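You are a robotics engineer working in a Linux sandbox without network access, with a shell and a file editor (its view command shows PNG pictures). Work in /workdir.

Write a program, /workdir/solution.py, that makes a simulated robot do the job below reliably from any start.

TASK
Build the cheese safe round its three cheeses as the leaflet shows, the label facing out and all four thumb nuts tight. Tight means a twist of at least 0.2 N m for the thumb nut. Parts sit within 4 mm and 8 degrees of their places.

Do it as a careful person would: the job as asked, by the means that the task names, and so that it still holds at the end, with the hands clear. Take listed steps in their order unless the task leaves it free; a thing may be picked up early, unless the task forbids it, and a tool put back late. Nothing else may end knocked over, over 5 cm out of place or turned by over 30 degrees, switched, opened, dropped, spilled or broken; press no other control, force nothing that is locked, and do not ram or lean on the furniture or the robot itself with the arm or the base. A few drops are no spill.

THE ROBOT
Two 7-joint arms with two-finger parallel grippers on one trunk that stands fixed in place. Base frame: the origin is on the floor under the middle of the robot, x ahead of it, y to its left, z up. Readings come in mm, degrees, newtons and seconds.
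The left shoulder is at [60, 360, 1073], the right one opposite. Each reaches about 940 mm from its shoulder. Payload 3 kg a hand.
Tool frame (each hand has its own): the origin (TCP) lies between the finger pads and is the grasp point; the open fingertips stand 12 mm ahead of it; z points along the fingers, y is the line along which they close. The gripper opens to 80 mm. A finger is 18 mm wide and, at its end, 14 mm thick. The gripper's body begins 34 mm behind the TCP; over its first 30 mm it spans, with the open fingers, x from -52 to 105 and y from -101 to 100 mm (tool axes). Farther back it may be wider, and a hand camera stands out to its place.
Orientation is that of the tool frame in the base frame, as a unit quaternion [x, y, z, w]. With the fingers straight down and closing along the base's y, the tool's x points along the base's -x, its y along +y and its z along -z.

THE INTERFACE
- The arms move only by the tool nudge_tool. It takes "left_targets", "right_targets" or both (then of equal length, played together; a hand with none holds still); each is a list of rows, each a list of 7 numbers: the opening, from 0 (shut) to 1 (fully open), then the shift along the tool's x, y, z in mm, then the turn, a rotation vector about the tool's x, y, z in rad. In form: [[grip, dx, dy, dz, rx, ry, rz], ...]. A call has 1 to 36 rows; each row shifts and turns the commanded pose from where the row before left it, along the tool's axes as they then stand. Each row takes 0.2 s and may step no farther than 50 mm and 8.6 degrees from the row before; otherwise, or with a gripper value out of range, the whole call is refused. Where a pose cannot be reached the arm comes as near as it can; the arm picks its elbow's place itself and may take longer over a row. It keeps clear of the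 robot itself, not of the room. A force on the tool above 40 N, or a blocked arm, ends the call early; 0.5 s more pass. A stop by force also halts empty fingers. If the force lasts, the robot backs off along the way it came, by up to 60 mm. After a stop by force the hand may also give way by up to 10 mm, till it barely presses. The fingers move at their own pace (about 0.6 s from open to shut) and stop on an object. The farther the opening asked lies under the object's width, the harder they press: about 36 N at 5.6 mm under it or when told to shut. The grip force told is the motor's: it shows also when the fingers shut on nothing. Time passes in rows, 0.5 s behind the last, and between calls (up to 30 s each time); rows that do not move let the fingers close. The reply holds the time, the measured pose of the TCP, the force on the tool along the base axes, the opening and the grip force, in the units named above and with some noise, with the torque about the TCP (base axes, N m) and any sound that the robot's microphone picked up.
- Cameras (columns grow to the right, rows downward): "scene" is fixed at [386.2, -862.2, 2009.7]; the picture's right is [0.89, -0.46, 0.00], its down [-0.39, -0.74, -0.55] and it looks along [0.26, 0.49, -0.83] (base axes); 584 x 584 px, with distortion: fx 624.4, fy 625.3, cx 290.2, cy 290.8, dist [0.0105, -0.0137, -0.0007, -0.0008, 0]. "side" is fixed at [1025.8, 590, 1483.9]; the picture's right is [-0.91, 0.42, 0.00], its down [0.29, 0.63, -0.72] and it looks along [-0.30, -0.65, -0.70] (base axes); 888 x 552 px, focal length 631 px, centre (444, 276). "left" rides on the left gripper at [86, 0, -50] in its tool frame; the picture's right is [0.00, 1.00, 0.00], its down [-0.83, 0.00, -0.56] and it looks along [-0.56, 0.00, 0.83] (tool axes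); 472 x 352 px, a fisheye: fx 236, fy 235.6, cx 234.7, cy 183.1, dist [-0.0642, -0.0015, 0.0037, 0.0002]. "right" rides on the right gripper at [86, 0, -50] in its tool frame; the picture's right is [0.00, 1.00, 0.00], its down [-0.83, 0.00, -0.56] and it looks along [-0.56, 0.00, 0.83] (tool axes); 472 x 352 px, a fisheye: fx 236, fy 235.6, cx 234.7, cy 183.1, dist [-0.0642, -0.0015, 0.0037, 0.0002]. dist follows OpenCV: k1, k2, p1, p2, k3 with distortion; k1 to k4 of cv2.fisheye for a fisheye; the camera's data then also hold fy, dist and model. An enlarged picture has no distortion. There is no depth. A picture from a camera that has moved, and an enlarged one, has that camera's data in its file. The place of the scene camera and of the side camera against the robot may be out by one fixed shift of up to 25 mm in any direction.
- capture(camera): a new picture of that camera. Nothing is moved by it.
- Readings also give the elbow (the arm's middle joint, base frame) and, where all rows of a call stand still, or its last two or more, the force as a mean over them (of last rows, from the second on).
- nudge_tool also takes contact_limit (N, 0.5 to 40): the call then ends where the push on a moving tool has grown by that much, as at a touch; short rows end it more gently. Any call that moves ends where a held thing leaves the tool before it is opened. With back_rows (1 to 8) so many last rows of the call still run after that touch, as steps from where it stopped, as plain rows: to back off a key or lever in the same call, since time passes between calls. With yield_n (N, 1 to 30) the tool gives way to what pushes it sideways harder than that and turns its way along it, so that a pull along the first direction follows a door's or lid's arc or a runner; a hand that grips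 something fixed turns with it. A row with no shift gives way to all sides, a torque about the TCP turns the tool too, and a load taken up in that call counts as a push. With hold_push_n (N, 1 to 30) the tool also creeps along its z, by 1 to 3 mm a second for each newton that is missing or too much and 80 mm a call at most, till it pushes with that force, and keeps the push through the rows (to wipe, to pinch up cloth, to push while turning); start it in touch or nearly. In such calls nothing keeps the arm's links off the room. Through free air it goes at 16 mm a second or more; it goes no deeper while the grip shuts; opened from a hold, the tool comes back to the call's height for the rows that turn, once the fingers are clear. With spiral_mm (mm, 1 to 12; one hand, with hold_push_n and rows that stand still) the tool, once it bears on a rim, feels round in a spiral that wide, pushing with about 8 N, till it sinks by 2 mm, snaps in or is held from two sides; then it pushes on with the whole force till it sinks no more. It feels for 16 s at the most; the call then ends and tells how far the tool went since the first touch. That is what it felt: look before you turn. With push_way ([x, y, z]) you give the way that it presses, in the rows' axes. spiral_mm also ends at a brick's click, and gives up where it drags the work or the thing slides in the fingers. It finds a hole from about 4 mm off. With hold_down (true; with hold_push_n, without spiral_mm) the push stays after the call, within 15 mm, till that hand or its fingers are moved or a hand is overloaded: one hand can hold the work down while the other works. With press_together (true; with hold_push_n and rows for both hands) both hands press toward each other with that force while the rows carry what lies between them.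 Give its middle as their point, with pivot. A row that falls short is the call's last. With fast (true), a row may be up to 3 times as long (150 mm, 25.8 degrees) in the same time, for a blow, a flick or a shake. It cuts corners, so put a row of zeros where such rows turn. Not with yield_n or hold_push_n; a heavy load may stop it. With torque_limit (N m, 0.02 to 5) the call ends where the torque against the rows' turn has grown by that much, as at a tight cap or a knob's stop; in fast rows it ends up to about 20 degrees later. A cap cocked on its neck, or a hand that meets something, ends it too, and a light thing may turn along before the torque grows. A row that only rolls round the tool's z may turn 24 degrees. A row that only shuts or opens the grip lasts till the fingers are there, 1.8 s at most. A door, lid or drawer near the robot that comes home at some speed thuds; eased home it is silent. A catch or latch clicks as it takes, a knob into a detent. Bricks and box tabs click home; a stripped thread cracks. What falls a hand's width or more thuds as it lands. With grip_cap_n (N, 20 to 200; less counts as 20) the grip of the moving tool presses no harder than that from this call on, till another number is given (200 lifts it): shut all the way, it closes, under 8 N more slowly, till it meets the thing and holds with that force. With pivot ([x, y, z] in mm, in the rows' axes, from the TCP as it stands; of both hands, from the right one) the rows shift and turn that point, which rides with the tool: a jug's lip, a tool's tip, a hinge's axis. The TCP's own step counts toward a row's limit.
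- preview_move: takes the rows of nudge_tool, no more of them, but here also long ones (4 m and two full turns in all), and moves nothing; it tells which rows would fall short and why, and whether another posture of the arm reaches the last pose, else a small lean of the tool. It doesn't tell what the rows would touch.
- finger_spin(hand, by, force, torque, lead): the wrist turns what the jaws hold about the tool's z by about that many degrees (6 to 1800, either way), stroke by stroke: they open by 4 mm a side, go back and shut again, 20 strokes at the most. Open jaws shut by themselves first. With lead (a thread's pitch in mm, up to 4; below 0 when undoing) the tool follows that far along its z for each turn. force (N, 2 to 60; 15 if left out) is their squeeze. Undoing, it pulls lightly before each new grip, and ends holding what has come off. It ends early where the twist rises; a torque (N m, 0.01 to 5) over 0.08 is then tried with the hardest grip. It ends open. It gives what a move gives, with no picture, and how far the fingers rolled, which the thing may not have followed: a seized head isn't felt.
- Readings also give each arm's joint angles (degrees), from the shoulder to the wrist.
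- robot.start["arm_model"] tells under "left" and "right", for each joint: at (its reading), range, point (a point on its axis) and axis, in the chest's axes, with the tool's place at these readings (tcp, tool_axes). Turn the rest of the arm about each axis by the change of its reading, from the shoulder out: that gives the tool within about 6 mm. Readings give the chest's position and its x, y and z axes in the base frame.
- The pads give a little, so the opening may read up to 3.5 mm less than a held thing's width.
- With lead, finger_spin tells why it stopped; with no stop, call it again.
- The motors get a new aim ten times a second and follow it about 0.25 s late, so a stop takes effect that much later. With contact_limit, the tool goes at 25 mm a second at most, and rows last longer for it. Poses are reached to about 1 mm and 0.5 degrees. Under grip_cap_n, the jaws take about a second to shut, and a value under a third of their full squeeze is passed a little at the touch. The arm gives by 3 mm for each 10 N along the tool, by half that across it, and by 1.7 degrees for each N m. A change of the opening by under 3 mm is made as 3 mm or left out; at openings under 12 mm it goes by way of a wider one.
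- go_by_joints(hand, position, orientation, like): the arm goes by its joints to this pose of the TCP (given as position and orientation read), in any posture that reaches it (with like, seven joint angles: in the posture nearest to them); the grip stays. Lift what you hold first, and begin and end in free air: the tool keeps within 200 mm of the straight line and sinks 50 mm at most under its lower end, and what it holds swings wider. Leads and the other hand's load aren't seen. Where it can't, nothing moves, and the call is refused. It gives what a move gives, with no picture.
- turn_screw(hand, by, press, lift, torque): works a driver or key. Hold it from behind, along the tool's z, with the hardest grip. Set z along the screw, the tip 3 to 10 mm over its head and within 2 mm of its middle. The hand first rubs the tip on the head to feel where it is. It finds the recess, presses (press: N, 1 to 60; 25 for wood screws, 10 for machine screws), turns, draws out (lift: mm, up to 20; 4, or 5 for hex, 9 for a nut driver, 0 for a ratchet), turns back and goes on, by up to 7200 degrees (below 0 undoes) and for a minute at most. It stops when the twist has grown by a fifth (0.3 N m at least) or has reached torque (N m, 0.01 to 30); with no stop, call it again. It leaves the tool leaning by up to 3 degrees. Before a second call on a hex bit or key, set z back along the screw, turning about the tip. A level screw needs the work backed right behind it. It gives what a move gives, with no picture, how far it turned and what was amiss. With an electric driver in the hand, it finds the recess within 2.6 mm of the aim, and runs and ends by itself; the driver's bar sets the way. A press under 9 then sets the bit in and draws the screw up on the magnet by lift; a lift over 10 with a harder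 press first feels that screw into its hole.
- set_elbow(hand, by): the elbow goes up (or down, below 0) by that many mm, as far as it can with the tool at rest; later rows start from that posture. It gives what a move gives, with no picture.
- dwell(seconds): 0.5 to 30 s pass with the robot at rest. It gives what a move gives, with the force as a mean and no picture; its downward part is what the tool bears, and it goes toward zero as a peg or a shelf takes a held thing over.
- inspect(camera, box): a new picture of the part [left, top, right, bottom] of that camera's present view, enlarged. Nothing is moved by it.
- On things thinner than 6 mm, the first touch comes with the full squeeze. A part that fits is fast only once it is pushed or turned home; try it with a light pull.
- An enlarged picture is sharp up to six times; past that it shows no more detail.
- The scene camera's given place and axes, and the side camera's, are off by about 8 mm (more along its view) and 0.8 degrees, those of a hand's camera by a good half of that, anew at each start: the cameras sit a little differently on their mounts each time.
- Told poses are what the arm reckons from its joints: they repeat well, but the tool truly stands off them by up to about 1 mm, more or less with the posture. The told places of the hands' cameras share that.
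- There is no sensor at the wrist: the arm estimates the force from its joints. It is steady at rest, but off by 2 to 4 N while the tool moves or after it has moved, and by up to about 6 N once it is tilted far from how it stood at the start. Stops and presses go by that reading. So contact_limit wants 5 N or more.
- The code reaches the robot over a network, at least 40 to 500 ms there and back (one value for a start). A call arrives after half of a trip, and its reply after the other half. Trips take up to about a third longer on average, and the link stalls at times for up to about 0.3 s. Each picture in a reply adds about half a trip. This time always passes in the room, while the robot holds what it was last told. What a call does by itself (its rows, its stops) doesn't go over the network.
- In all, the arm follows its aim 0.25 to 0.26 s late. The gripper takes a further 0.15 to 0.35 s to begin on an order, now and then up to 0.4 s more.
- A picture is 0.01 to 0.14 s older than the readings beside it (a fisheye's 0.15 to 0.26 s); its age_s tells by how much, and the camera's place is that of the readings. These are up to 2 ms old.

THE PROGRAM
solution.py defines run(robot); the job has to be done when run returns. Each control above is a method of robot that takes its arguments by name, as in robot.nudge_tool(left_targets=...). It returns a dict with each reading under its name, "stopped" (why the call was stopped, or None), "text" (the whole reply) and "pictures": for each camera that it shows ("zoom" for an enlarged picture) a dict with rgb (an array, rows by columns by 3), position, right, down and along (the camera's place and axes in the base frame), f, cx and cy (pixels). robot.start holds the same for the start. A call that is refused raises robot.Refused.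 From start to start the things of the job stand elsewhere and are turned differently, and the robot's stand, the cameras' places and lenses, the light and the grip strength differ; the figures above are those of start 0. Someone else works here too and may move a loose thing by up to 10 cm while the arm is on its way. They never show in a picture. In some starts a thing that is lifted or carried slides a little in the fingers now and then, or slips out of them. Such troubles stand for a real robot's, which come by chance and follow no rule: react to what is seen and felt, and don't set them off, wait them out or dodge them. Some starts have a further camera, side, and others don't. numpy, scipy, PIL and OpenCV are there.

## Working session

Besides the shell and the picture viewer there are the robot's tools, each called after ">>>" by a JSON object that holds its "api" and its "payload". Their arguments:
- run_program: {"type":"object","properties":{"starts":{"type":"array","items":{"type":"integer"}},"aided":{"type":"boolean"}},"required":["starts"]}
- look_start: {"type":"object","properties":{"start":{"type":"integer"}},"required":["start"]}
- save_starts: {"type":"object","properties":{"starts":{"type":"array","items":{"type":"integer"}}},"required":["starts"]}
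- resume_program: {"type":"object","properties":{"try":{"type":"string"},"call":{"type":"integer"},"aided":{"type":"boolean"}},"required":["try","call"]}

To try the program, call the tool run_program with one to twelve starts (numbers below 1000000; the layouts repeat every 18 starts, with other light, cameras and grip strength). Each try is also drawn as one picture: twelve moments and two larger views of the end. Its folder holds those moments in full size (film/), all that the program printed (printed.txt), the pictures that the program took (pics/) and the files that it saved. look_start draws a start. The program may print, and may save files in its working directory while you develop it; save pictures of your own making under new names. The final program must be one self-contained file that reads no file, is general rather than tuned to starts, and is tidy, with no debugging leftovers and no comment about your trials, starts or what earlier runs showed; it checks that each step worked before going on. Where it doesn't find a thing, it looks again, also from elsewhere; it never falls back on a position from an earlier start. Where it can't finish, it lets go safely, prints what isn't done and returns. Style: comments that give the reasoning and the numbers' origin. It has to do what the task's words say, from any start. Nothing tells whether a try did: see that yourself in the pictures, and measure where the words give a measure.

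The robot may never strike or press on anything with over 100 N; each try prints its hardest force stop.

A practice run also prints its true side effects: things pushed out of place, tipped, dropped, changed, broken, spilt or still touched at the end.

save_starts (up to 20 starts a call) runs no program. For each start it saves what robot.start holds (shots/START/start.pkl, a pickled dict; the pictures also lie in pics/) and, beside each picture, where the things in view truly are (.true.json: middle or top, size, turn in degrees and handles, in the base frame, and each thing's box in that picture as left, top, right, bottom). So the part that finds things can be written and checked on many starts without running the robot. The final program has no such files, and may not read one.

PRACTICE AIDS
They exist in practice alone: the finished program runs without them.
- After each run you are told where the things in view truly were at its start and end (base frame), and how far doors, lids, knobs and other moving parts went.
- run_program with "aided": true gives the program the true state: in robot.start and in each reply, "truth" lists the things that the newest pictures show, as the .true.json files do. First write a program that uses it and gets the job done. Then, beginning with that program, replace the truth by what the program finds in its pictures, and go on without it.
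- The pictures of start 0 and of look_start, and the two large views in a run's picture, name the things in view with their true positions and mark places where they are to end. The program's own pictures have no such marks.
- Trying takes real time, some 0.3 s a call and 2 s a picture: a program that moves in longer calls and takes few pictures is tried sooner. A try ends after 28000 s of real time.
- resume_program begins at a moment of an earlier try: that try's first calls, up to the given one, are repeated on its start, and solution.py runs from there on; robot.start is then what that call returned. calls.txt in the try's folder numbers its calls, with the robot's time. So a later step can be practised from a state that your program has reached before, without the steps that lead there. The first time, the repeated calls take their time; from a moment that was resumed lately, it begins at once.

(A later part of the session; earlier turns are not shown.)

```bash
cd /workdir && cat dev/arms.py dev/bench.py
```

```text
# ----------------------------------------------------------------------------
# The arms
# ----------------------------------------------------------------------------

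class Mishap(Exception):
    """Something did not go as planned; the step looks again and starts over."""


def tool_pose(x, y, z, yaw, tilt=0.0, lean=0.0):
    """Fingers down with the camera's side heading to `yaw`, then tilted about
    the tool's y and leaned about its x. These six numbers are a 'stance'."""
    return placed(x, y, z, yaw) @ turn("x", 180) @ turn("y", tilt) @ turn("x", lean)


class Arm:
    def __init__(self, name, start):
        self.name, self.side = name, 1 if name == "left" else -1
        self.shoulder = np.array([60.0, 360.0 * self.side, 1073.0])
        self.rest = tool_pose(480, 420 * self.side, 1060, 180)
        self.held = self.grip = None
        self.opening = 80.0         # as asked; `width` is as measured
        self.read(start)
        self.camera = Camera(name, start["pictures"][name], self.pose)

    def read(self, reply, rows=None):
        """`aim` is the commanded pose, from which the next rows count. The tool sticks and slips
        about it by 0.4 mm at random, so after rows that ran through, a reading corrects it only in part."""
        axes = Rotation.from_quat(reply[self.name + "_orientation"]).as_matrix()
        self.pose = frame(reply[self.name + "_position"], axes)
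        self.width = reply[self.name + "_gripper_width"]
        self.squeeze = reply[self.name + "_grip_force"]
        self.force = np.array(reply[self.name + "_contact_force"])
        if rows is None:
            self.aim = self.pose
        else:
            for row in rows:
                self.aim = self.aim @ from_step(np.array(row[1:]))
            self.aim = between(self.aim, self.pose, 0.25 if np.abs(self.force).max() < 4 else 0.0)

    def pinches(self, grip):
        """Is something of the grip's width between the fingers? The pads give by up to 3.5 mm."""
        return grip.width - 4.5 < self.width < grip.width + 2.5 and self.squeeze > 2

    def easy_yaw(self, place):
        """The middle of the 310 degrees that the wrist can turn through there."""
        x, y = np.asarray(place)[:2] - self.shoulder[:2]
        return 180 + np.degrees(np.arctan2(y, x)) - 45 * self.side

    def twist(self, pose):
        return wrap(yaw_of(pose) - self.easy_yaw(pose[:3, 3]))

    def stance(self, pose):
        _, pitch, roll = Rotation.from_matrix(pose[:3, :3]).as_euler("ZYX", degrees=True)
        return np.r_[pose[:3, 3], self.easy_yaw(pose[:3, 3]) + self.twist(pose), -pitch, wrap(roll - 180)]

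    def spare_reach(self, places, fingers=-UP):
        """From the arm model: the wrist's middle lies 207 mm behind the TCP and
        88 mm aside, and stays within 719 mm of the shoulder."""
        wrist = places - 207 * fingers - self.shoulder
        return 719 - np.hypot(wrist @ fingers, np.linalg.norm(np.cross(wrist, fingers), axis=-1) - 88)

    def reaches(self, pose, spare=8.0):
        return self.spare_reach(pose[:3, 3], pose[:3, 2]) >= spare and abs(self.twist(pose)) < 145

    def route(self, poses, step, degrees):
        """Poses from here through the given ones, no more than a step apart."""
        route, stance = [self.aim], self.stance(self.aim)
        for pose in poses:
            way = self.stance(pose) - stance
            count = int(np.ceil(max(np.linalg.norm(way[:3]) / step, np.linalg.norm(way[3:]) / degrees, 1e-6)))
            route += [tool_pose(*(stance + way * (i + 1) / count)) for i in range(count)]
            stance = stance + way
        return route

    def rows(self, poses, step, degrees=8.0):
        route = self.route(poses, step, degrees)
        return [[self.opening / 80, *map(float, to_step(inverse(a) @ b))] for a, b in zip(route, route[1:])]

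    def still(self, count):
        return [[self.opening / 80] + [0.0] * 6] * count


class Rig:
    """Moves and pictures; keeps the arms' readings up to date."""

    def __init__(self, robot):
        self.robot = robot
        self.left, self.right = self.arms = Arm("left", robot.start), Arm("right", robot.start)

    def play(self, rows, **options):
        """Play {arm: rows} together. Returns why they were stopped, if they were."""
        count = max(map(len, rows.values()))
        for first in range(0, count, 36):
            now = {arm: (own + arm.still(count - len(own)))[first:first + 36] for arm, own in rows.items()}
            reply = self.robot.nudge_tool(**{arm.name + "_targets": own for arm, own in now.items()}, **options)
            for arm, own in now.items():
                arm.read(reply, None if reply["stopped"] else own)
            if reply["stopped"]:
                return reply["stopped"]
        return None

    def move(self, routes, step=45.0, settle=0):
        """Move {arm: poses} through free air; `settle` still rows let the arms come to rest."""
        stopped = self.play({arm: arm.rows(poses, step) + arm.still(settle) for arm, poses in routes.items()})
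        if stopped:
            raise Mishap(stopped)
        for arm, poses in routes.items():
            distance, angle = gap(arm.pose, poses[-1])
            if distance > 6 or angle > 3:
                raise Mishap(f"the {arm.name} arm ended {distance:.0f} mm and {angle:.0f} degrees off its aim")

    def picture(self, arm):
        picture = self.robot.capture(camera=arm.name)["pictures"][arm.name]
        return View(picture, arm.camera, arm.width)

    def enlarged(self, arm, points, margin=6.0):
        """An enlarged picture round these points and `margin` mm more, or None if they are out of view."""
        lens = arm.camera.lens
        seen = apply(inverse(arm.pose @ arm.camera.mount), points)
        seen = seen[seen[:, 2] > np.cos(np.radians(52)) * np.linalg.norm(seen, axis=1)]
        if not len(seen):
            return None
        pixels = to_pixels(lens, seen)
        border = margin * lens["f"] / np.linalg.norm(seen, axis=1)[:, None]
        low, high = (pixels - border).min(0), (pixels + border).max(0)
        # Six times is the most that shows more detail: a box of 472 / 6 pixels.
        half = np.maximum((high - low) / 2, 39)
        size = np.array([472, 352])
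        box = np.r_[np.maximum((low + high) / 2 - half, 0), np.minimum((low + high) / 2 + half, size)]
        if (box[2:] - box[:2]).min() < 20:
            return None
        picture = self.robot.inspect(camera=arm.name, box=[int(b) for b in box])["pictures"]["zoom"]
        return View(picture, arm.camera, arm.width)


# ----------------------------------------------------------------------------
# The bench: what stands where, and moving among it
# ----------------------------------------------------------------------------

class Failure(Exception):
    """The job cannot go on."""


def nearest_box(points, boxes, most):
    """The least distance from the points to the boxes, below 0 if one lies inside, `most` at most."""
    points = points[((points > boxes[:, 0].min(0) - most) & (points < boxes[:, 1].max(0) + most)).all(1)]
    outside = np.maximum(boxes[:, 0] - points[:, None], points[:, None] - boxes[:, 1])
    return (np.linalg.norm(np.maximum(outside, 0), axis=2) + np.minimum(outside.max(2), 0)).min(initial=most)


def clearance(tool, opening, cloud, held=None):
    """How near the hand, and what it holds, come to the cloud's points (up to 25 mm)."""
    least = nearest_box(apply(inverse(tool), cloud), hand_boxes(opening), 25.0)
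    if held:
        least = nearest_box(apply(inverse(tool @ held.pose), cloud), held.shape.bulk, least)
    return least


def raised(pose, height):
    return shift(z=height) @ pose


def freedom(part):
    if part.hand:
        return GRIPPED if len(part.shape.boxes) else GRIPPED_ROUND
    return STANDING if len(part.shape.boxes) else STANDING_ROUND


def attitudes(kind):
    """The ways in which a loose part may rest, over a pose on the table."""
    if "panel" in kind:
        return [shift(z=STAND_FLOOR), shift()]
    return [shift(z=SLATE_TOP), shift()] if "cheese" in kind else [shift()]


# Stances (x, y, z, yaw) of the left and right hand for a look round the table.
# They are high above everything, and far enough apart in yaw to tell a shift
# of the camera on its hand from a shift of what it sees.
LOOK_ROUND = [((590, 250, 1080, 180), (610, -260, 1080, 180)),
              ((660, -20, 1020, 180), (740, -330, 1010, 110)),
              ((720, 90, 1010, 90), (680, -480, 1010, 180)),
              ((720, 330, 1010, 110), (760, -330, 1010, 270))]


class Grip:
    """A way to hold a part: the tool's pose in the part's frame, the part's width
    there, and how far the fingertips go down beside it."""

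    def __init__(self, pose, width, depth, hover=45.0, drawback=0.0, settled=None, shut=0.0):
        self.pose, self.width, self.depth, self.hover, self.drawback = pose, width, depth, hover, drawback
        self.opening, self.shut = width + 13, shut
        self.settled = pose if settled is None else settled     # once the pads have lined the part up


class Bench(Rig):
    def __init__(self, robot):
        super().__init__(robot)
        self.parts = []

    def other(self, arm):
        return self.left if arm is self.right else self.right

    def all_of(self, *kinds):
        return [part for part in self.parts if part.kind in kinds]

    def pose_of(self, part):
        return getattr(self, part.hand).pose @ part.pose if part.hand else part.pose

    def in_room(self, arm=None):
        """The parts that stand free, and the one that this arm holds."""
        return [part for part in self.parts if part.hand in (None, arm and arm.name)]

    def cloud(self, without=()):
        return np.vstack([apply(p.pose, p.shape.skin) for p in self.in_room() if p not in without])

    def overlaps(self, part):
        points = apply(inverse(part.pose), self.cloud([part, *self.all_of("stand")]))
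        return nearest_box(points, part.shape.bulk, 1.0) < -2.5

    # -- looking

    def best_views(self, part, views, count=3):
        """The views that show the part largest."""
        def size(view):
            seen = apply(view.seen_pose(part), part.shape.skin[::5])
            return (view.shows(seen) * view.lens["f"] ** 0.5 / np.linalg.norm(seen, axis=1) ** 2).sum()
        return sorted(views, key=size)[-count:]

    def find(self, kind, views, count=1, area=TABLE_AREA, attitude=np.eye(4)):
        """Up to `count` parts of this kind that aren't known yet; they join the known ones."""
        found = []
        for pose in candidates(views, SHAPES[kind], *area, count + 8, attitude):
            part = Part(kind, pose)
            if len(found) == count or self.overlaps(part):
                continue
            sigma = freedom(part) if tilt_of(attitude) < 1 else LYING
            reach = 14 if "panel" in kind else 6     # a panel's top says little about where it ends
            support = fit(self.best_views(part, views), {part: sigma}, self.in_room(), reach)[part]
            if support > 0.4 and not self.overlaps(part):
                found.append(part)
                self.parts.append(part)
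        return found

    def look(self, arm, parts, spots=None, reach=6.0, freedoms=()):
        """Enlarge each of the parts (or the given spots) and fit their poses.
        Returns the parts that are not there; their poses stay as they were."""
        spots = spots or [apply(self.pose_of(part), part.shape.skin) for part in parts]
        views = [view for view in (self.enlarged(arm, spot, reach + 4) for spot in spots) if view]
        before = {part: part.pose for part in parts}
        for part in parts:
            if not part.hand and tilt_of(part.pose) < 1:
                part.pose = placed(*part.place, yaw_of(part.pose))
        support = fit(views, {part: freedom(part) for part in parts} | dict(freedoms), self.in_room(arm), reach)
        missing = [part for part in parts if support[part] < 0.45]
        for part in missing:
            part.pose = before[part]
        return missing

    # -- moving

    def way(self, arm, goal, cloud):
        """Straight there if that is clear, else up, across and down, no higher than need be."""
        def clear(poses):
            return all(clearance(pose, arm.opening, cloud, arm.held) > 12 for pose in poses)

        if gap(arm.pose, goal)[0] < 15 or clear(arm.route([goal], 12, 8)):
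            return [goal]
        for height in np.arange(max(arm.aim[2, 3], goal[2, 3]), 1150, 15):
            up, over = raised(arm.aim, height - arm.aim[2, 3]), raised(goal, height - goal[2, 3])
            across = arm.route([up, over], 12, 8)[len(arm.route([up], 12, 8)) - 1:]
            if clear(across):
                break
        return [up, over, goal]

    def travel(self, arm, goal, opening=None, make_room=True):
        """Go there over whatever stands between, while the other arm gets out of the way."""
        if opening is not None:
            arm.opening = opening
        goals, other = {arm: goal}, self.other(arm)
        if make_room and not other.held and gap(other.pose, other.rest)[0] > 20:
            goals[other] = other.rest
        cloud = self.cloud()
        self.move({mover: self.way(mover, aim, cloud) for mover, aim in goals.items()}, settle=1)

    def feel(self, arm, goal, limit=7.0):
        """Go slowly to the goal and stop at a touch. Returns how far before the goal that came, 0 if none did."""
        stopped = self.play({arm: arm.rows([goal], 5.0) + arm.still(1)}, contact_limit=limit)
        if stopped and "as much as was asked" not in stopped:
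            raise Mishap(stopped)
        return gap(arm.pose, goal)[0] if stopped else 0.0

    def set_opening(self, arm, opening):
        arm.opening = opening
        self.play({arm: arm.still(1)})

    # -- taking and leaving

    def best_grip(self, arm, part, grips):
        """The grip with most room for the fingers and least turn of the wrist; None if none will do."""
        cloud, best, least = self.cloud([part]), None, np.inf
        for grip in grips:
            tool = part.pose @ grip.pose
            if arm.reaches(tool) and grip.drawback < least:
                room = clearance(tool, grip.opening, cloud)
                cost = grip.drawback + 40 / max(room, 0.1) + abs(arm.twist(tool)) / 90
                if room > 1.5 and cost < least:
                    best, least = grip, cost
        return best

    def approach(self, arm, part, grips):
        """Look at the part from just above it, again if it isn't where it was; then
        bring the open fingers round it. Returns the grip, or None if this arm has none."""
        for _ in range(5):
            grip = self.best_grip(arm, part, grips)
            if grip is None:
                return None
            self.travel(arm, part.pose @ grip.pose @ shift(z=-grip.hover), grip.opening)
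            before = part.pose
            if self.look(arm, [part]):
                self.search(part)
            elif gap(before, part.pose)[0] < 8 and self.best_grip(arm, part, [grip]):
                self.reach_round(arm, part.pose @ grip.pose, grip)
                return grip
        raise Mishap(f"the {part.kind} can't be made out from close by")

    def reach_round(self, arm, goal, grip):
        self.move({arm: [goal @ shift(z=-grip.depth - 5)]})
        if self.feel(arm, goal) > 2.5:
            self.move({arm: [goal @ shift(z=-grip.hover)]})
            raise Mishap("the fingers met something on their way round a part")

    def close_on(self, arm, part, grip):
        """Shut the fingers and check by their opening that the part is between them."""
        self.set_opening(arm, grip.shut)
        if not arm.pinches(grip):
            width = arm.width
            self.set_opening(arm, grip.opening)
            self.move({arm: [arm.pose @ shift(z=-grip.hover)]})
            raise Mishap(f"the fingers stopped at {width:.0f} mm, not on the {part.kind}")
        # The pads line the part up across them; along them it stays where it was.
        off = to_step(inverse(arm.pose) @ part.pose @ grip.pose) * (1, 0, 1, 0, 1, 0)
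        part.pose, part.hand = from_step(off) @ inverse(grip.settled), arm.name
        arm.held, arm.grip = part, grip

    def take(self, arm, part, grips):
        grip = self.approach(arm, part, grips)
        if grip:
            self.close_on(arm, part, grip)
        return grip

    def leave(self, arm):
        """From now on the held part counts as standing where it is."""
        part, arm.held = arm.held, None
        part.pose, part.hand = arm.pose @ part.pose, None

    def let_go(self, arm):
        if arm.held:
            self.leave(arm)
        self.set_opening(arm, arm.grip.opening)
        self.move({arm: [arm.aim @ shift(z=-arm.grip.hover)]}, settle=1)

    def lift(self, arm, height):
        self.move({arm: [raised(arm.aim, height)]}, step=20)

    def tool_for(self, arm, pose, height=0.0):
        """Where the tool has to be for the held part to be this high over a pose."""
        return raised(pose, height) @ inverse(arm.held.pose)

    def put_down(self, arm, pose):
        """Stand the held part on the table."""
        part = arm.held
        self.travel(arm, self.tool_for(arm, pose, 15))
        self.check_hold(arm)
        self.move({arm: [self.tool_for(arm, pose, 6)]})
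        self.feel(arm, self.tool_for(arm, pose, -0.7))
        self.let_go(arm)
        part.pose = pose
        if self.look(arm, [part]):
            self.search(part)

    def check_hold(self, arm, sigma=None):
        """See how the part sits in the fingers now. Returns by how many degrees it has swung."""
        part, before = arm.held, arm.held.pose
        view = self.enlarged(arm, apply(self.pose_of(part), part.shape.skin), 16)
        if fit_held(view, part, freedom(part) if sigma is None else sigma, self.in_room(arm)) < 0.45:
            part.pose = before
            raise Mishap(f"the {part.kind} doesn't sit in the fingers as it did")
        return gap(before, part.pose)[1]

    def free_spot(self, arm):
        """A place on the table for the held part that both arms reach, well clear of other things."""
        spots = lattice((590, -220, TABLE), (760, 80, TABLE), 10)
        hover = spots + UP * (arm.grip.pose[2, 3] + 45)
        spare = np.minimum(self.left.spare_reach(hover), self.right.spare_reach(hover))
        room = cKDTree(self.cloud()[:, :2]).query(spots[:, :2])[0]
        spot = spots[np.argmax(np.where(spare > 15, np.minimum(room, 65) + spare / 100, -1))]
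        return min((placed(*spot, yaw) for yaw in range(0, 360, 15)),
                   key=lambda pose: abs(arm.twist(self.tool_for(arm, pose))))

    # -- things that are not where they were

    def views_round(self, place):
        """Three pictures of a place from high above, by the nearer arm."""
        arm = min(self.arms, key=lambda arm: np.linalg.norm(place - arm.shoulder))
        views = []
        for twist in (-100, 0, 100):
            yaw = arm.easy_yaw(place) + twist
            pose = tool_pose(*place[:2], 1010, yaw) @ shift(50)
            while not arm.reaches(pose, 20):
                pose[:2, 3] += 0.03 * (arm.shoulder - place)[:2]
            self.travel(arm, pose, 80)
            views.append(self.picture(arm))
        return views

    def views_of_table(self):
        views = []
        for stances in LOOK_ROUND:
            cloud = self.cloud()
            for arm in self.arms:
                arm.opening = 80
            self.move({arm: self.way(arm, tool_pose(*stance), cloud) for arm, stance in zip(self.arms, stances)},
                      settle=2)
            views += [self.picture(arm) for arm in self.arms]
        return views

    def search(self, part):
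        """Look round the part's last place, then over the whole table."""
        place, views = part.place.copy(), []
        for more, area in ((lambda: self.views_round(place), (place[:2] - 140, place[:2] + 140)),
                           (self.views_of_table, TABLE_AREA)):
            views += more()
            self.parts.remove(part)
            found = next(filter(None, (self.find(part.kind, views, 1, area, a) for a in attitudes(part.kind))), None)
            if found:
                self.parts.remove(found[0])
                part.pose = nearest_turn(found[0].pose, yaw_of(part.pose), part.shape.period)
            self.parts.append(part)
            if found:
                return
        raise Failure(f"the {part.kind} is not to be found")

    def withdraw(self, arm):
        """Rise gently until the hand and its load are clear of everything."""
        cloud, height = self.cloud(), 0
        while height < 200 and clearance(raised(arm.aim, height), arm.opening, cloud, arm.held) < 12:
            height += 5
        if height:
            self.feel(arm, raised(arm.aim, height), limit=12.0)

    def recover(self):
        """After a mishap: get clear, and look for whatever has left the fingers."""
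        self.play({arm: arm.still(2) for arm in self.arms})
        lost = []
        for arm in self.arms:
            if arm.held and not arm.pinches(arm.grip):
                lost.append(arm.held)
                self.leave(arm)
                lost[-1].pose = placed(*lost[-1].place[:2], TABLE, yaw_of(lost[-1].pose))
            if not arm.held and arm.grip and arm.opening < arm.grip.opening:
                self.set_opening(arm, arm.grip.opening)
            self.withdraw(arm)
        for part in lost:
            self.search(part)
```

```bash
cd /workdir && sed -n 1,330p dev/builder.py
```

```text
# ----------------------------------------------------------------------------
# Grips
# ----------------------------------------------------------------------------

def roof_grips():
    """By the handle. Where the arm is too short for that the hand leans; the light roof turns with the pads."""
    return [Grip(tool_pose(0, 0, 27, yaw, 0, lean), 16, 19, hover=70, drawback=abs(lean),
                 settled=tool_pose(0, 0, 27, yaw))
            for lean in (0, 3, -3, 6, -6, 9, -9, 12, -12) for yaw in (0, 180)]


def rim_grips():
    """One finger in the base's recess, one outside its long edge. Off the middle,
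    away from the camera's side, so that the camera clears the rod."""
    return [Grip(tool_pose(-side * along, 69.7 * edge, 27.5, 90 - 90 * side), 46.6, 5, hover=60)
            for along in (15, 22, 30) for side in (-1, 1) for edge in (-1, 1)]


def rack_grips():
    """By an end bar, 11 mm towards the camera, so that the rod passes between the hand's body and the camera."""
    return [Grip(tool_pose(82 * end, 11 * side, 25.5, 90 * side), 8, 15, hover=70)
            for end in (-1, 1) for side in (-1, 1)]


def cheese_grips(kind):
    """Low down, where the cone is nearly upright too, and a little towards the rack's
    middle, which keeps the hand's body off the rods. A cheese is round, so the
    hand may come from any side; squarely across the slate is best."""
    height, width = {"goat cheese": (15, 44.8), "washed cheese": (16, 44), "ashed cheese": (17, 42)}[kind]
    depth = SHAPES[kind].high[2] - height + 12
    return [Grip(turn("z", about) @ pose, width, depth, hover=depth + 25, drawback=abs(about) / 10, settled=pose,
                 shut=width - 3.5)
            for about in range(-90, 90, 15)
            for pose in (tool_pose(-3 * np.sign(CHEESES[kind]), 0, height, yaw) for yaw in (0, 180))]


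def post_grips():
    """At the very top, so that the hand's body stays 7 mm over the rod when the post is home."""
    return [Grip(tool_pose(0, 0, POST_HEIGHT - 5, yaw), 26, 17) for yaw in (0, 90, 180, 270)]


def corner_grips(panel):
    """A top corner, with the hand tilted back in the panel's plane. That reaches
    farther, and leaves the top rail free for the other hand."""
    half = panel.shape.high[0]
    return [Grip(tool_pose(end * (half - inward), 0, PANEL_HEIGHT - 0.8 * inward, 90 - 90 * end, -tilt), 6,
                 1.3 * inward + 12, drawback=(12 - inward) + abs(tilt - 45) / 5)
            for end in (-1, 1) for inward in (12, 9, 6) for tilt in (35, 45, 55, 65)]


def rail_grip(panel, end):
    """The top rail, upright, so near one end that the camera looks down on that end's face."""
    return Grip(tool_pose(end * (panel.shape.high[0] - 42), 0, PANEL_HEIGHT - 5, 90 - 90 * end), 6, 17)


def nut_grips():
    """The fingertips end 2 mm over the nut's underside."""
    return [Grip(tool_pose(0, 0, 14, yaw), 25, 16, settled=tool_pose(0, 0, 14, 0)) for yaw in range(0, 360, 15)]


# ----------------------------------------------------------------------------
# Sliding the base
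# ----------------------------------------------------------------------------

def slide_route(start, obstacles, grip, arm, goal_cost):
    """The base's poses on the cheapest way to a good goal, on a lattice of 10 mm
    and 5 degrees. goal_cost takes a function that carries a point of the base to
    all poses of the lattice, and their yaws."""
    low, high = np.array(TABLE_AREA)
    free = np.pad(np.ones((high - low) // 2, np.uint8), 1)

    def cells(points):
        return tuple(np.moveaxis(((points[..., :2] - low) / 2 + 1).astype(int).clip(0, np.array(free.shape) - 1), -1, 0))

    free[cells(obstacles)] = 0
    room_map = 2 * cv2.distanceTransform(free, cv2.DIST_L2, 5)
    steps = np.stack(np.meshgrid(np.arange(-30, 11), np.arange(-55, 11), np.arange(-9, 10), indexing="ij"), -1)
    x, y, yaws = np.moveaxis(steps * (10, 10, 5) + (*start[:2, 3], yaw_of(start)), -1, 0)
    cos, sin = np.cos(np.radians(yaws)), np.sin(np.radians(yaws))

    def carried(point):
        return np.stack([x + cos * point[0] - sin * point[1], y + sin * point[0] + cos * point[1],
                         np.full(x.shape, TABLE + point[2])], -1)

    fingers = apply(grip.pose, corners((-9, -grip.opening / 2 - 14, 0), (9, grip.opening / 2 + 14, 0)))
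    outline = np.vstack([along_edges(rectangle(118, 93, 0), 12)[0], corners((-118, -93, 0), (118, 93, 0)), fingers])
    room = np.min([room_map[cells(carried(point))] for point in outline], 0)
    toll = np.where((room > 3) & (arm.spare_reach(carried(grip.pose[:3, 3])) > 6), 1 + 150 / room.clip(3) ** 2, np.inf)
    number = np.arange(toll.size).reshape(toll.shape)
    first = number[(steps == 0).all(-1)][0]
    toll.flat[first] = 1
    inner = np.argwhere(np.isfinite(toll))
    links = []
    for move in lattice((-1, -1, -1), (1, 1, 1), 1).astype(int):
        a, b = tuple(inner.T), tuple((inner + move).clip(0, np.array(toll.shape) - 1).T)
        links.append(np.column_stack([number[a], number[b], 10 * np.linalg.norm(move) * toll[b]]))
    links = np.vstack(links)
    links = links[np.isfinite(links[:, 2]) & (links[:, 0] != links[:, 1])]
    graph = coo_matrix((links[:, 2], links[:, :2].T.astype(int)), shape=(toll.size,) * 2)
    cost, before = dijkstra(graph, indices=first, return_predecessors=True)
    cost = cost + np.where(room > 8, goal_cost(carried, yaws), np.inf).ravel()
    if not np.isfinite(cost.min()):
        raise Failure("there is no way to slide the base to where the arm can work on it")
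    route = [cost.argmin()]
    while route[-1] != first:
        route.append(before[route[-1]])
    return [placed(x.flat[i], y.flat[i], TABLE, yaws.flat[i]) for i in route[::-1]]


# ----------------------------------------------------------------------------
# The job
# ----------------------------------------------------------------------------

CHEESES = {"goat cheese": -52, "ashed cheese": 0, "washed cheese": 52}     # along the rack, as the leaflet shows
PANELS = ("labelled panel", "long panel", "short panel")
# Each panel with the rods that it stands between, its own x running from the
# first to the second. The front is the base's -y side, and so is the label's.
WALLS = [("long panel", ((-95, 70), (95, 70))), ("short panel", ((95, -70), (95, 70))),
         ("short panel", ((-95, -70), (-95, 70))), ("labelled panel", ((-95, -70), (95, -70)))]
HAND_OVER = (560, -20, TABLE + 50)      # where the left hand holds a panel out for the right one
POST_YAWS = {(-95, -70): 0, (95, -70): 90, (95, 70): 180, (-95, 70): 270}     # both grooves face along the walls


class Builder(Bench):
    def steps(self):
        steps = [("look round", self.survey), ("clear the roof out of the way", self.park_roof),
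                 ("bring the base within reach", self.fetch_base), ("rack", self.fit_rack),
                 ("slide the base to the work place", self.slide_to_work)]
        steps += [(kind, partial(self.set_cheese, kind)) for kind in CHEESES]
        steps += [(f"post {i + 1}", partial(self.set_post, rod)) for i, rod in enumerate(RODS)]
        steps += [(kind, partial(self.set_panel, kind, rods)) for kind, rods in WALLS]
        steps += [("roof", self.set_roof)]
        steps += [(f"nut {i + 1}", partial(self.set_nut, rod)) for i, rod in enumerate(RODS)]
        return steps

    def carry_out(self, step):
        """A step takes up from wherever its part is, so after a mishap it can simply be begun again."""
        for attempt in range(6):
            try:
                if attempt:
                    self.recover()
                return step()
            except Mishap as mishap:
                print(f"Starting the step again: {mishap}.")
        raise Failure("it went wrong six times")

    def stand_down(self):
        pass

    @property
    def base(self):
        return self.all_of("base")[0]

    def built(self):
        return [part for part in self.parts if part.seat is not None]

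    def follow_base(self):
        for part in self.built():
            part.pose = self.base.pose @ part.seat

    # -- step 0: what is where

    def survey(self):
        views, sightings = [], []
        for stances in LOOK_ROUND:
            self.move({arm: [tool_pose(*stance)] for arm, stance in zip(self.arms, stances)}, settle=2)
            views += [self.picture(arm) for arm in self.arms]
            if not self.parts:
                for view in views:
                    learn_table_tone(view)
                for kind in ("base", "roof"):
                    pose = candidates(views[1:], SHAPES[kind], *TABLE_AREA, 1)[0]
                    self.parts.append(Part(kind, nearest_turn(pose, -90, 180)))
            for view in views[-2:]:
                for part in self.parts:
                    seen = apply(view.seen_pose(part), part.shape.points)
                    if view.shows(seen).mean() > 0.7 and np.linalg.norm(seen, axis=1).mean() < 520:
                        arm = getattr(self, view.camera.hand)
                        sightings.append(sighting(self.enlarged(arm, apply(part.pose, part.shape.points), 15), part))
        sightings = calibrate(filter(None, sightings))
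        for kind, count, foot in [("rack", 1, 0), ("slate", 1, 0), *[(cheese, 1, SLATE_TOP) for cheese in CHEESES],
                                  ("post", 4, 0), ("nut", 4, 0), ("labelled panel", 1, STAND_FLOOR),
                                  ("long panel", 1, STAND_FLOOR)]:
            if len(self.find(kind, views, count, attitude=shift(z=foot))) < count:
                raise Failure(f"a {kind} is not to be found")
        # The short panels, half hidden, stand in the stand's two inner slots; each is looked at again before use.
        first, last = self.all_of(*PANELS)
        last.pose = nearest_turn(last.pose, yaw_of(first.pose), 180)
        self.parts += [Part("short panel", between(first.pose, last.pose, share)) for share in (1 / 3, 2 / 3)]
        for cheese in self.all_of(*CHEESES):
            cheese.pose = nearest_turn(placed(*cheese.place, yaw_of(self.all_of("slate")[0].pose)), -90, 180)
        self.parts += [Part("stand", panel.pose @ shift(z=-STAND_FLOOR)) for panel in self.all_of(*PANELS)]

    # -- step 1: the base, where the right arm reaches all four rods

    def park_roof(self):
        """The base has to pass where the roof lies. The roof waits at the table's
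        right end, crosswise, with its middle 60 mm inside the edge."""
        arm, roof = self.right, self.all_of("roof")[0]
        if not self.take(arm, roof, roof_grips()):
            raise Failure("the roof is out of reach")
        self.lift(arm, 30)
        cloud = self.cloud()
        spots = [placed(x, TABLE_AREA[0][1] + 60, TABLE, yaw) for x in range(680, 780, 30) for yaw in (0, 180)]
        self.put_down(arm, max(spots, key=lambda spot: clearance(self.tool_for(arm, spot), 16, cloud, roof)
                               - abs(arm.twist(self.tool_for(arm, spot))) / 5))

    def slide_base(self, grip, goal_cost):
        """With the fingers shut on the base or its rack."""
        arm, base = self.right, self.base
        route = slide_route(base.pose, self.cloud([base, *self.built()]), grip, arm, goal_cost)
        hold = inverse(base.pose) @ arm.aim
        self.move({arm: [pose @ hold for pose in route[:0:-2][::-1]]}, step=30, settle=1)
        base.pose = arm.pose @ inverse(hold)
        base.pose = placed(*base.place[:2], TABLE, yaw_of(base.pose))
        self.follow_base()

    def rack_seat_grips(self, spare):
        """The rack's grips that the arm can also keep at the base."""
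        return [grip for grip in rack_grips()
                if self.right.reaches(self.base.pose @ shift(z=FLOOR) @ grip.pose, spare)]

    def fetch_base(self):
        arm, base = self.right, self.base

        def goal_cost(carried, yaws):
            spare = np.max([arm.spare_reach(carried(grip.pose[:3, 3])) for grip in rack_grips()], 0)
            return np.where(spare > 35, 0, np.inf)

        for _ in range(3):
            if self.rack_seat_grips(20):
                return
            grip = self.take(arm, base, rim_grips())
            if not grip:
                raise Failure("the base is out of reach")
            self.leave(arm)
            self.slide_base(grip, goal_cost)
            self.let_go(arm)
            if self.look(arm, [base]):
                self.search(base)
        raise Failure("the base doesn't come along")

    # -- setting parts in

    def check_base(self, arm):
        if self.look(arm, [self.base]):
            raise Mishap("the base isn't where it was")
        self.follow_base()

    def loose(self, kind):
        return [part for part in self.all_of(kind) if part.seat is None]

    def fetch(self, kind, grips):
        """Get a part of this kind into the right hand. The left one passes on, over the table, what lies too far."""
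        for _ in range(5):
            if self.right.held:
                return self.right.held
            if self.left.held:
                self.put_down(self.left, self.free_spot(self.left))
            choices = [(arm, part) for arm in (self.right, self.left) for part in self.loose(kind)
                       if self.best_grip(arm, part, grips)]
            if not choices:
                raise Failure(f"no {kind} can be taken where it stands")
            arm, part = choices[0]
            if self.take(arm, part, grips):
                self.lift(arm, 15)
        raise Mishap(f"no {kind} came to hand")

    def bring_over(self, seat, height, see_base=True):
        """Hold the part `height` mm over its seat, by pictures of how it sits in the fingers and of the base."""
        arm = self.right
        for _ in range(3):
            self.travel(arm, self.tool_for(arm, self.base.pose @ seat, height))
            before = self.tool_for(arm, self.base.pose @ seat)
            self.check_hold(arm)
            if see_base:
                self.check_base(arm)
            distance, angle = gap(before, self.tool_for(arm, self.base.pose @ seat))
            if distance < 3 and angle < 2:
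                return

    def lower(self, arm, target, height):
        """Slide the held part down its guides."""
        if self.feel(arm, self.tool_for(arm, target, height)) > 2.5:
            raise Mishap(f"the {arm.held.kind} sticks on its way down")

    def release(self, seat, viewpoint=None):
        """Let go, and see that the part has stayed in its seat; from a second side, if in doubt."""
        arm, part = self.right, self.right.held
        self.let_go(arm)
        viewpoint = arm.aim if viewpoint is None else viewpoint
        for pose in (viewpoint, raised(viewpoint, 110) @ turn("z", 50 * np.sign(arm.twist(viewpoint)))):
            if gap(arm.aim, pose)[0] > 1:
                self.travel(arm, pose)
            part.pose = self.base.pose @ seat
            sigma = SEATED if len(part.shape.boxes) else STANDING_ROUND
            missing = self.look(arm, [part], freedoms={part: sigma})
            distance, angle = gap(part.pose, self.base.pose @ seat)
            if not missing and distance < 3 and angle < 6:
                part.seat = placed(*(inverse(self.base.pose) @ part.pose)[:2, 3], seat[2, 3],
                                   yaw_of(part.pose) - yaw_of(self.base.pose))
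                return self.follow_base()
        raise Mishap(f"the {part.kind} doesn't sit right")

    def ease_in(self, target, above, below):
        """Lower the held part from `above` to `below` mm over the target. Where it lands on a rim
        instead, the hand feels that or the part swings in the fingers: try again a little to the side."""
        arm = self.right
        for dx, dy in [(0, 0), (0, 0), (1, 0), (-1, 0), (0, 1), (0, -1), (1, 1), (-1, -1), (1, -1), (-1, 1)]:
            aim = target @ shift(0.8 * dx, 0.8 * dy)
            self.move({arm: [self.tool_for(arm, aim, above)]}, settle=1)
            touched, hold = self.feel(arm, self.tool_for(arm, aim, below)) > 2.5, arm.held.pose
            swung = not touched and self.check_hold(arm, SWUNG) > 1.5
            arm.held.pose = hold
            if not touched and not swung:
                return
            self.lift(arm, above - below + 8)
            self.check_hold(arm)
        raise Mishap(f"the {arm.held.kind} doesn't go in")

    # -- step 2: the rack

    def fit_rack(self):
        arm, rack = self.right, self.all_of("rack")[0]
        if not arm.held:
            rack.pose = nearest_turn(rack.pose, yaw_of(self.base.pose), 180)
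        self.fetch("rack", self.rack_seat_grips(15))
        seat = shift(z=FLOOR)
```

```bash
cd /workdir && sed -n 330,500p dev/builder.py; cat dev/x1.py dev/load.py dev/devtools.py
```

```text
        seat = shift(z=FLOOR)
        self.bring_over(seat, ROD_TOP)
        self.move({arm: [self.tool_for(arm, self.base.pose @ seat, 19)]}, step=25, settle=1)
        self.check_hold(arm)
        self.check_base(arm)
        self.ease_in(self.base.pose @ seat, 9, -0.5)
        self.release(seat)

    def slide_to_work(self):
        arm, rack = self.right, self.all_of("rack")[0]

        def goal_cost(carried, yaws):
            spare = np.min([arm.spare_reach(carried((*rod, ROD_TOP + POST_HEIGHT))) for rod in RODS], 0)
            return np.where(spare > 25, 4 * np.abs(wrap(yaws + 90)) + 3 * np.maximum(80 - spare, 0), np.inf)

        grip = self.take(arm, rack, rack_grips())
        if not grip:
            raise Failure("the rack's bar is out of reach")
        self.leave(arm)
        self.slide_base(Grip(shift(z=FLOOR) @ grip.pose, grip.width, grip.depth), goal_cost)
        self.let_go(arm)
        self.lift(arm, 100)
        self.check_base(arm)

    # -- step 3: the cheeses

    def set_cheese(self, kind):
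        arm, seat = self.right, shift(CHEESES[kind], 0, FLOOR + SLAT_TOP)
        self.fetch(kind, cheese_grips(kind))
        self.bring_over(seat, 20)
        self.move({arm: [self.tool_for(arm, self.base.pose @ seat, 6)]})
        self.feel(arm, self.tool_for(arm, self.base.pose @ seat, -0.5))
        self.release(seat)

    # -- step 4: the posts

    def set_post(self, rod):
        arm, seat = self.right, placed(*rod, FLOOR, POST_YAWS[rod])
        self.fetch("post", [grip for grip in post_grips() if abs(arm.twist(self.base.pose @ seat @ grip.pose)) < 135])
        mouth = ROD_TOP - FLOOR
        self.bring_over(seat, mouth + 14)
        target = self.base.pose @ seat
        self.ease_in(target, mouth + 4, mouth - 8)
        self.lower(arm, target, 9)
        self.ease_in(target, 9, -0.5)
        self.release(seat)

    # -- steps 5 and 6: the panels

    def post_on(self, rod):
        return min(self.all_of("post"), key=lambda post: np.linalg.norm(post.place - apply(self.base.pose, (*rod, 0))))

    def panel_seat(self, rods):
        """Between the grooves as they are: a post has about 1 mm of play on its rod."""
        a, b = np.array(rods, float)
        ends = []
        for rod, inward in zip(rods, (b - a, a - b)):
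            seat = self.post_on(rod).seat
            axis = max(seat[:2, :2].T, key=lambda axis: axis @ inward)
            ends.append(seat[:2, 3] + 10 * axis)
        along = ends[1] - ends[0]
        return placed(*np.mean(ends, 0), DECK, np.degrees(np.arctan2(along[1], along[0])))

    def measure_posts(self, rods):
        arm, posts = self.right, [self.post_on(rod) for rod in rods]
        tops = [apply(post.pose, post.shape.skin[post.shape.skin[:, 2] > POST_HEIGHT - 20]) for post in posts]
        if self.look(arm, posts, tops, reach=4):
            raise Mishap("a post isn't where it was")
        for post in posts:
            post.seat = inverse(self.base.pose) @ post.pose

    def hand_over(self, panel):
        """The left hand holds the panel out, far end to the right, just over the table;
        the right one looks at its face and at its end, and takes it by the top rail."""
        left, right = self.left, self.right
        end = -np.sign(left.grip.pose[0, 3])
        grip = rail_grip(panel, end)
        self.travel(left, self.tool_for(left, placed(*HAND_OVER, -90 * end)))
        self.leave(left)
        try:
            above = panel.pose @ grip.pose @ shift(z=-grip.hover)
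            views = []
            for pose in (above @ shift(65, 25, -30) @ turn("z", 65), above):
                self.travel(right, pose, grip.opening, make_room=False)
                views.append(self.enlarged(right, apply(panel.pose, panel.shape.skin), 10))
            if fit(views, {panel: HELD_OUT}, self.in_room(), 16, (3, 2, 1.2, 0.8, 0.6))[panel] < 0.4:
                raise Mishap(f"the {panel.kind} can't be made out in the left hand")
            self.reach_round(right, panel.pose @ grip.pose, grip)
            self.close_on(right, panel, grip)
        except Mishap:
            panel.pose, panel.hand, left.held = inverse(left.pose) @ panel.pose, left.name, panel
            raise
        self.let_go(left)

    def set_panel(self, kind, rods):
        left, right = self.left, self.right
        if not right.held:
            panel = left.held or min(self.loose(kind), key=lambda part: np.linalg.norm(part.place - left.shoulder))
            if not left.held:
                if not self.take(left, panel, corner_grips(panel)):
                    raise Failure(f"the {kind} can't be taken from its stand")
                self.feel(left, raised(left.aim, 32))
            self.hand_over(panel)
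        if kind != "labelled panel":
            rods = min((rods, rods[::-1]), key=lambda rods: abs(
                right.twist(self.tool_for(right, self.base.pose @ self.panel_seat(rods)))))
        mouth = EAVES - DECK
        # Right over its slot the panel would hide one of the posts.
        seat = self.panel_seat(rods)
        aside = shift(*(-45 if kind == "labelled panel" else 45) * seat[:2, 3] / np.linalg.norm(seat[:2, 3])) @ seat
        self.bring_over(aside, mouth + 36)
        self.measure_posts(rods)
        seat = self.panel_seat(rods)
        self.bring_over(seat, mouth + 14, see_base=False)
        target = self.base.pose @ seat
        self.ease_in(target, mouth + 4, mouth - 10)
        self.lower(right, target, -0.5)
        outward = np.degrees(np.arctan2(*(target[:2, 3] - self.base.place[:2])[::-1]))
        faces = [tool_pose(*target[:2, 3], TABLE + ROD_TOP + 40, outward + aside) for aside in (0, 30, -30, 50, -50)]
        self.release(seat, next(pose for pose in faces if abs(right.twist(pose)) < 125))

    # -- step 7: the roof

    def set_roof(self):
        arm, seat = self.right, shift(z=EAVES)
        mouth = ROD_TOP - EAVES
        if not arm.held:
            # The held roof hides everything, so the rods are looked at first, from where the hand will be.
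            self.travel(arm, self.base.pose @ tool_pose(0, 0, ROD_TOP + 90, 0), 80)
            self.check_base(arm)
        self.fetch("roof", roof_grips())
        seat = min((seat, seat @ turn("z", 180)),
                   key=lambda seat: abs(arm.twist(self.tool_for(arm, self.base.pose @ seat))))
        self.bring_over(seat, mouth + 14, see_base=False)
        target = self.base.pose @ seat
        self.ease_in(target, mouth + 4, mouth - 8)
        self.lower(arm, target, -0.5)
        self.release(seat)

    # -- step 8: the nuts

    def set_nut(self, rod):
        arm = self.right
        nut = self.fetch("nut", nut_grips())
        tip = Part("rod tip", self.base.pose @ shift(*rod, ROD_TOP))
        seat = placed(*rod, ROD_TOP, arm.easy_yaw(tip.place) + 60 - yaw_of(self.base.pose))
        self.bring_over(seat, 18, see_base=False)
        if self.look(arm, [tip], reach=3):
            raise Mishap("the rod's tip isn't where it should be")
        target = placed(*tip.place, yaw_of(self.base.pose @ seat))
        self.move({arm: [self.tool_for(arm, target, 4)]}, settle=1)
        self.robot.note("touch", self.feel(arm, self.tool_for(arm, target, -6), 5.0), self.pose_of(nut)[:3, 3] - tip.place)
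        for _ in range(5):
            reply = self.robot.finger_spin(hand=arm.name, by=1800, force=15, torque=0.3, lead=1.0)
            arm.read(reply)
            self.robot.note("SPIN", reply["stopped"], arm.stance(arm.pose), {k: v for k, v in reply.items() if k[:4] not in ("left", "ches", "text", "pict")}, reply["text"][:400])
            if arm.pose[2, 3] < TABLE + EAVES + 10 + 14.5:
                break
        arm.opening = 38
        self.release(placed(*rod, EAVES + 10, 0))
_cg0=cheese_grips
def cheese_grips(kind):
    G=_cg0(kind)
    if kind=='washed cheese' and int(_REC.start['left_position'][0]*10)%2:
        for g in G: g.shut=0.0
    return G
# offline loader: exec all sources + devtools, and load checkpoints
import sys,pickle,io
D='/workdir/dev/'
for f in 'geo shapes vision finder arms bench builder devtools'.split(): exec(compile(open(D+f+'.py').read(),D+f+'.py','exec'))
class _Up(pickle.Unpickler):
    def persistent_load(s,i):
        return None if i=='robot' else SHAPES[i[6:]] if i[:6]=='shape:' else globals()[i[6:]]
def ck(run,i): return _Up(open(f'/workdir/runs/{run}/ck{i:02d}.pkl','rb')).load()
def P_(P): return np.r_[P[:3,3],yaw_of(P),tilt_of(P)]
import pickle, json, glob, time
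np.set_printoptions(suppress=True,precision=2,linewidth=160)
def load_view(path,cams):
    p,r=pickle.load(open(path,'rb'))
    h='left' if np.linalg.norm(p['position']-r['left_position'])<110 else 'right'
    return View(p,cams[h],frame(r[h+'_position'],Rotation.from_quat(r[h+'_orientation']).as_matrix()),r[h+'_gripper_width'])
KIND={'cheese safe base':'base','grooved post':'post','slatted rack':'rack','long gauze panel':'long panel','short gauze panel':'short panel','labelled gauze panel':'labelled panel','cheese safe roof':'roof','thumb nut':'nut'}
def truth_parts(s):
    T={}
    for f in glob.glob(f'/workdir/shots/{s}/pics/*.true.json'):
        for t in json.load(open(f))['things']: T[(t['name'],tuple(t['centre']))]=t
    out=[]
    for t in T.values():
        k=KIND.get(t['name'],t['name']); P=placed(*t['centre'][:2],t['foot_top_z'][0],t['yaw'])
        if k=='labelled panel': P=P@shift(y=5.5)
        out.append(Part(k,P))
    return out
def overlay(view,parts,others=(),scale=1):
    im=cv2.resize(view.rgb.clip(0,255).astype('u1'),None,fx=scale,fy=scale,interpolation=cv2.INTER_CUBIC)
    for t in traces_of([view],parts,list(parts)+list(others),0.6):
        good=t.weight*(np.abs(t.linearise()[0])<np.maximum(.5*t.scale,.7))>.3
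        for q,g in zip((t.pixels+.5)*scale-.5,good): cv2.circle(im,(int(q[0]*16),int(q[1]*16)),11,(0,255,255) if g else (255,0,255),-1,cv2.LINE_AA,4)
    return im
def sheet(ims,out,cols=4):
    h=max(i.shape[0] for i in ims);w=max(i.shape[1] for i in ims);cols=min(cols,len(ims))
    W=np.zeros((h*((len(ims)+cols-1)//cols),w*cols,3),'u1')
    for k,i in enumerate(ims): W[k//cols*h:k//cols*h+i.shape[0],k%cols*w:k%cols*w+i.shape[1]]=i
    cv2.imwrite(out,W[...,::-1])
def load_record(d):
    out=[]
    with open(d+'/record.pkl','rb') as f:
        while True:
            try: n,kw,r=pickle.load(f)
            except Exception: break
            out.append((n,kw,r))
    return out
def decoded(r):
    r=dict(r); r['pictures']={c:{**{k:v for k,v in p.items() if k!='png'},'rgb':cv2.imdecode(p['png'],1)} for c,p in r['pictures'].items()}
    return r
def views_of(d,cams,only=None,off=0):
    V={}; last=None
    for i,(n,kw,r) in enumerate(load_record(d)):
        if isinstance(r,str): continue
        if 'left_position' in r: last=r
        if n in('capture','inspect') and (only is None or i+off in only):
            h=kw['camera']
            if h not in cams: continue
            p=list(decoded(r)['pictures'].values())[0]
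            V[i+off]=View(p,cams[h],last[h+'_gripper_width'])
    return V
def errs(a,b): return to_step(inverse(a)@b)*[1,1,1,57.3,57.3,57.3]
```

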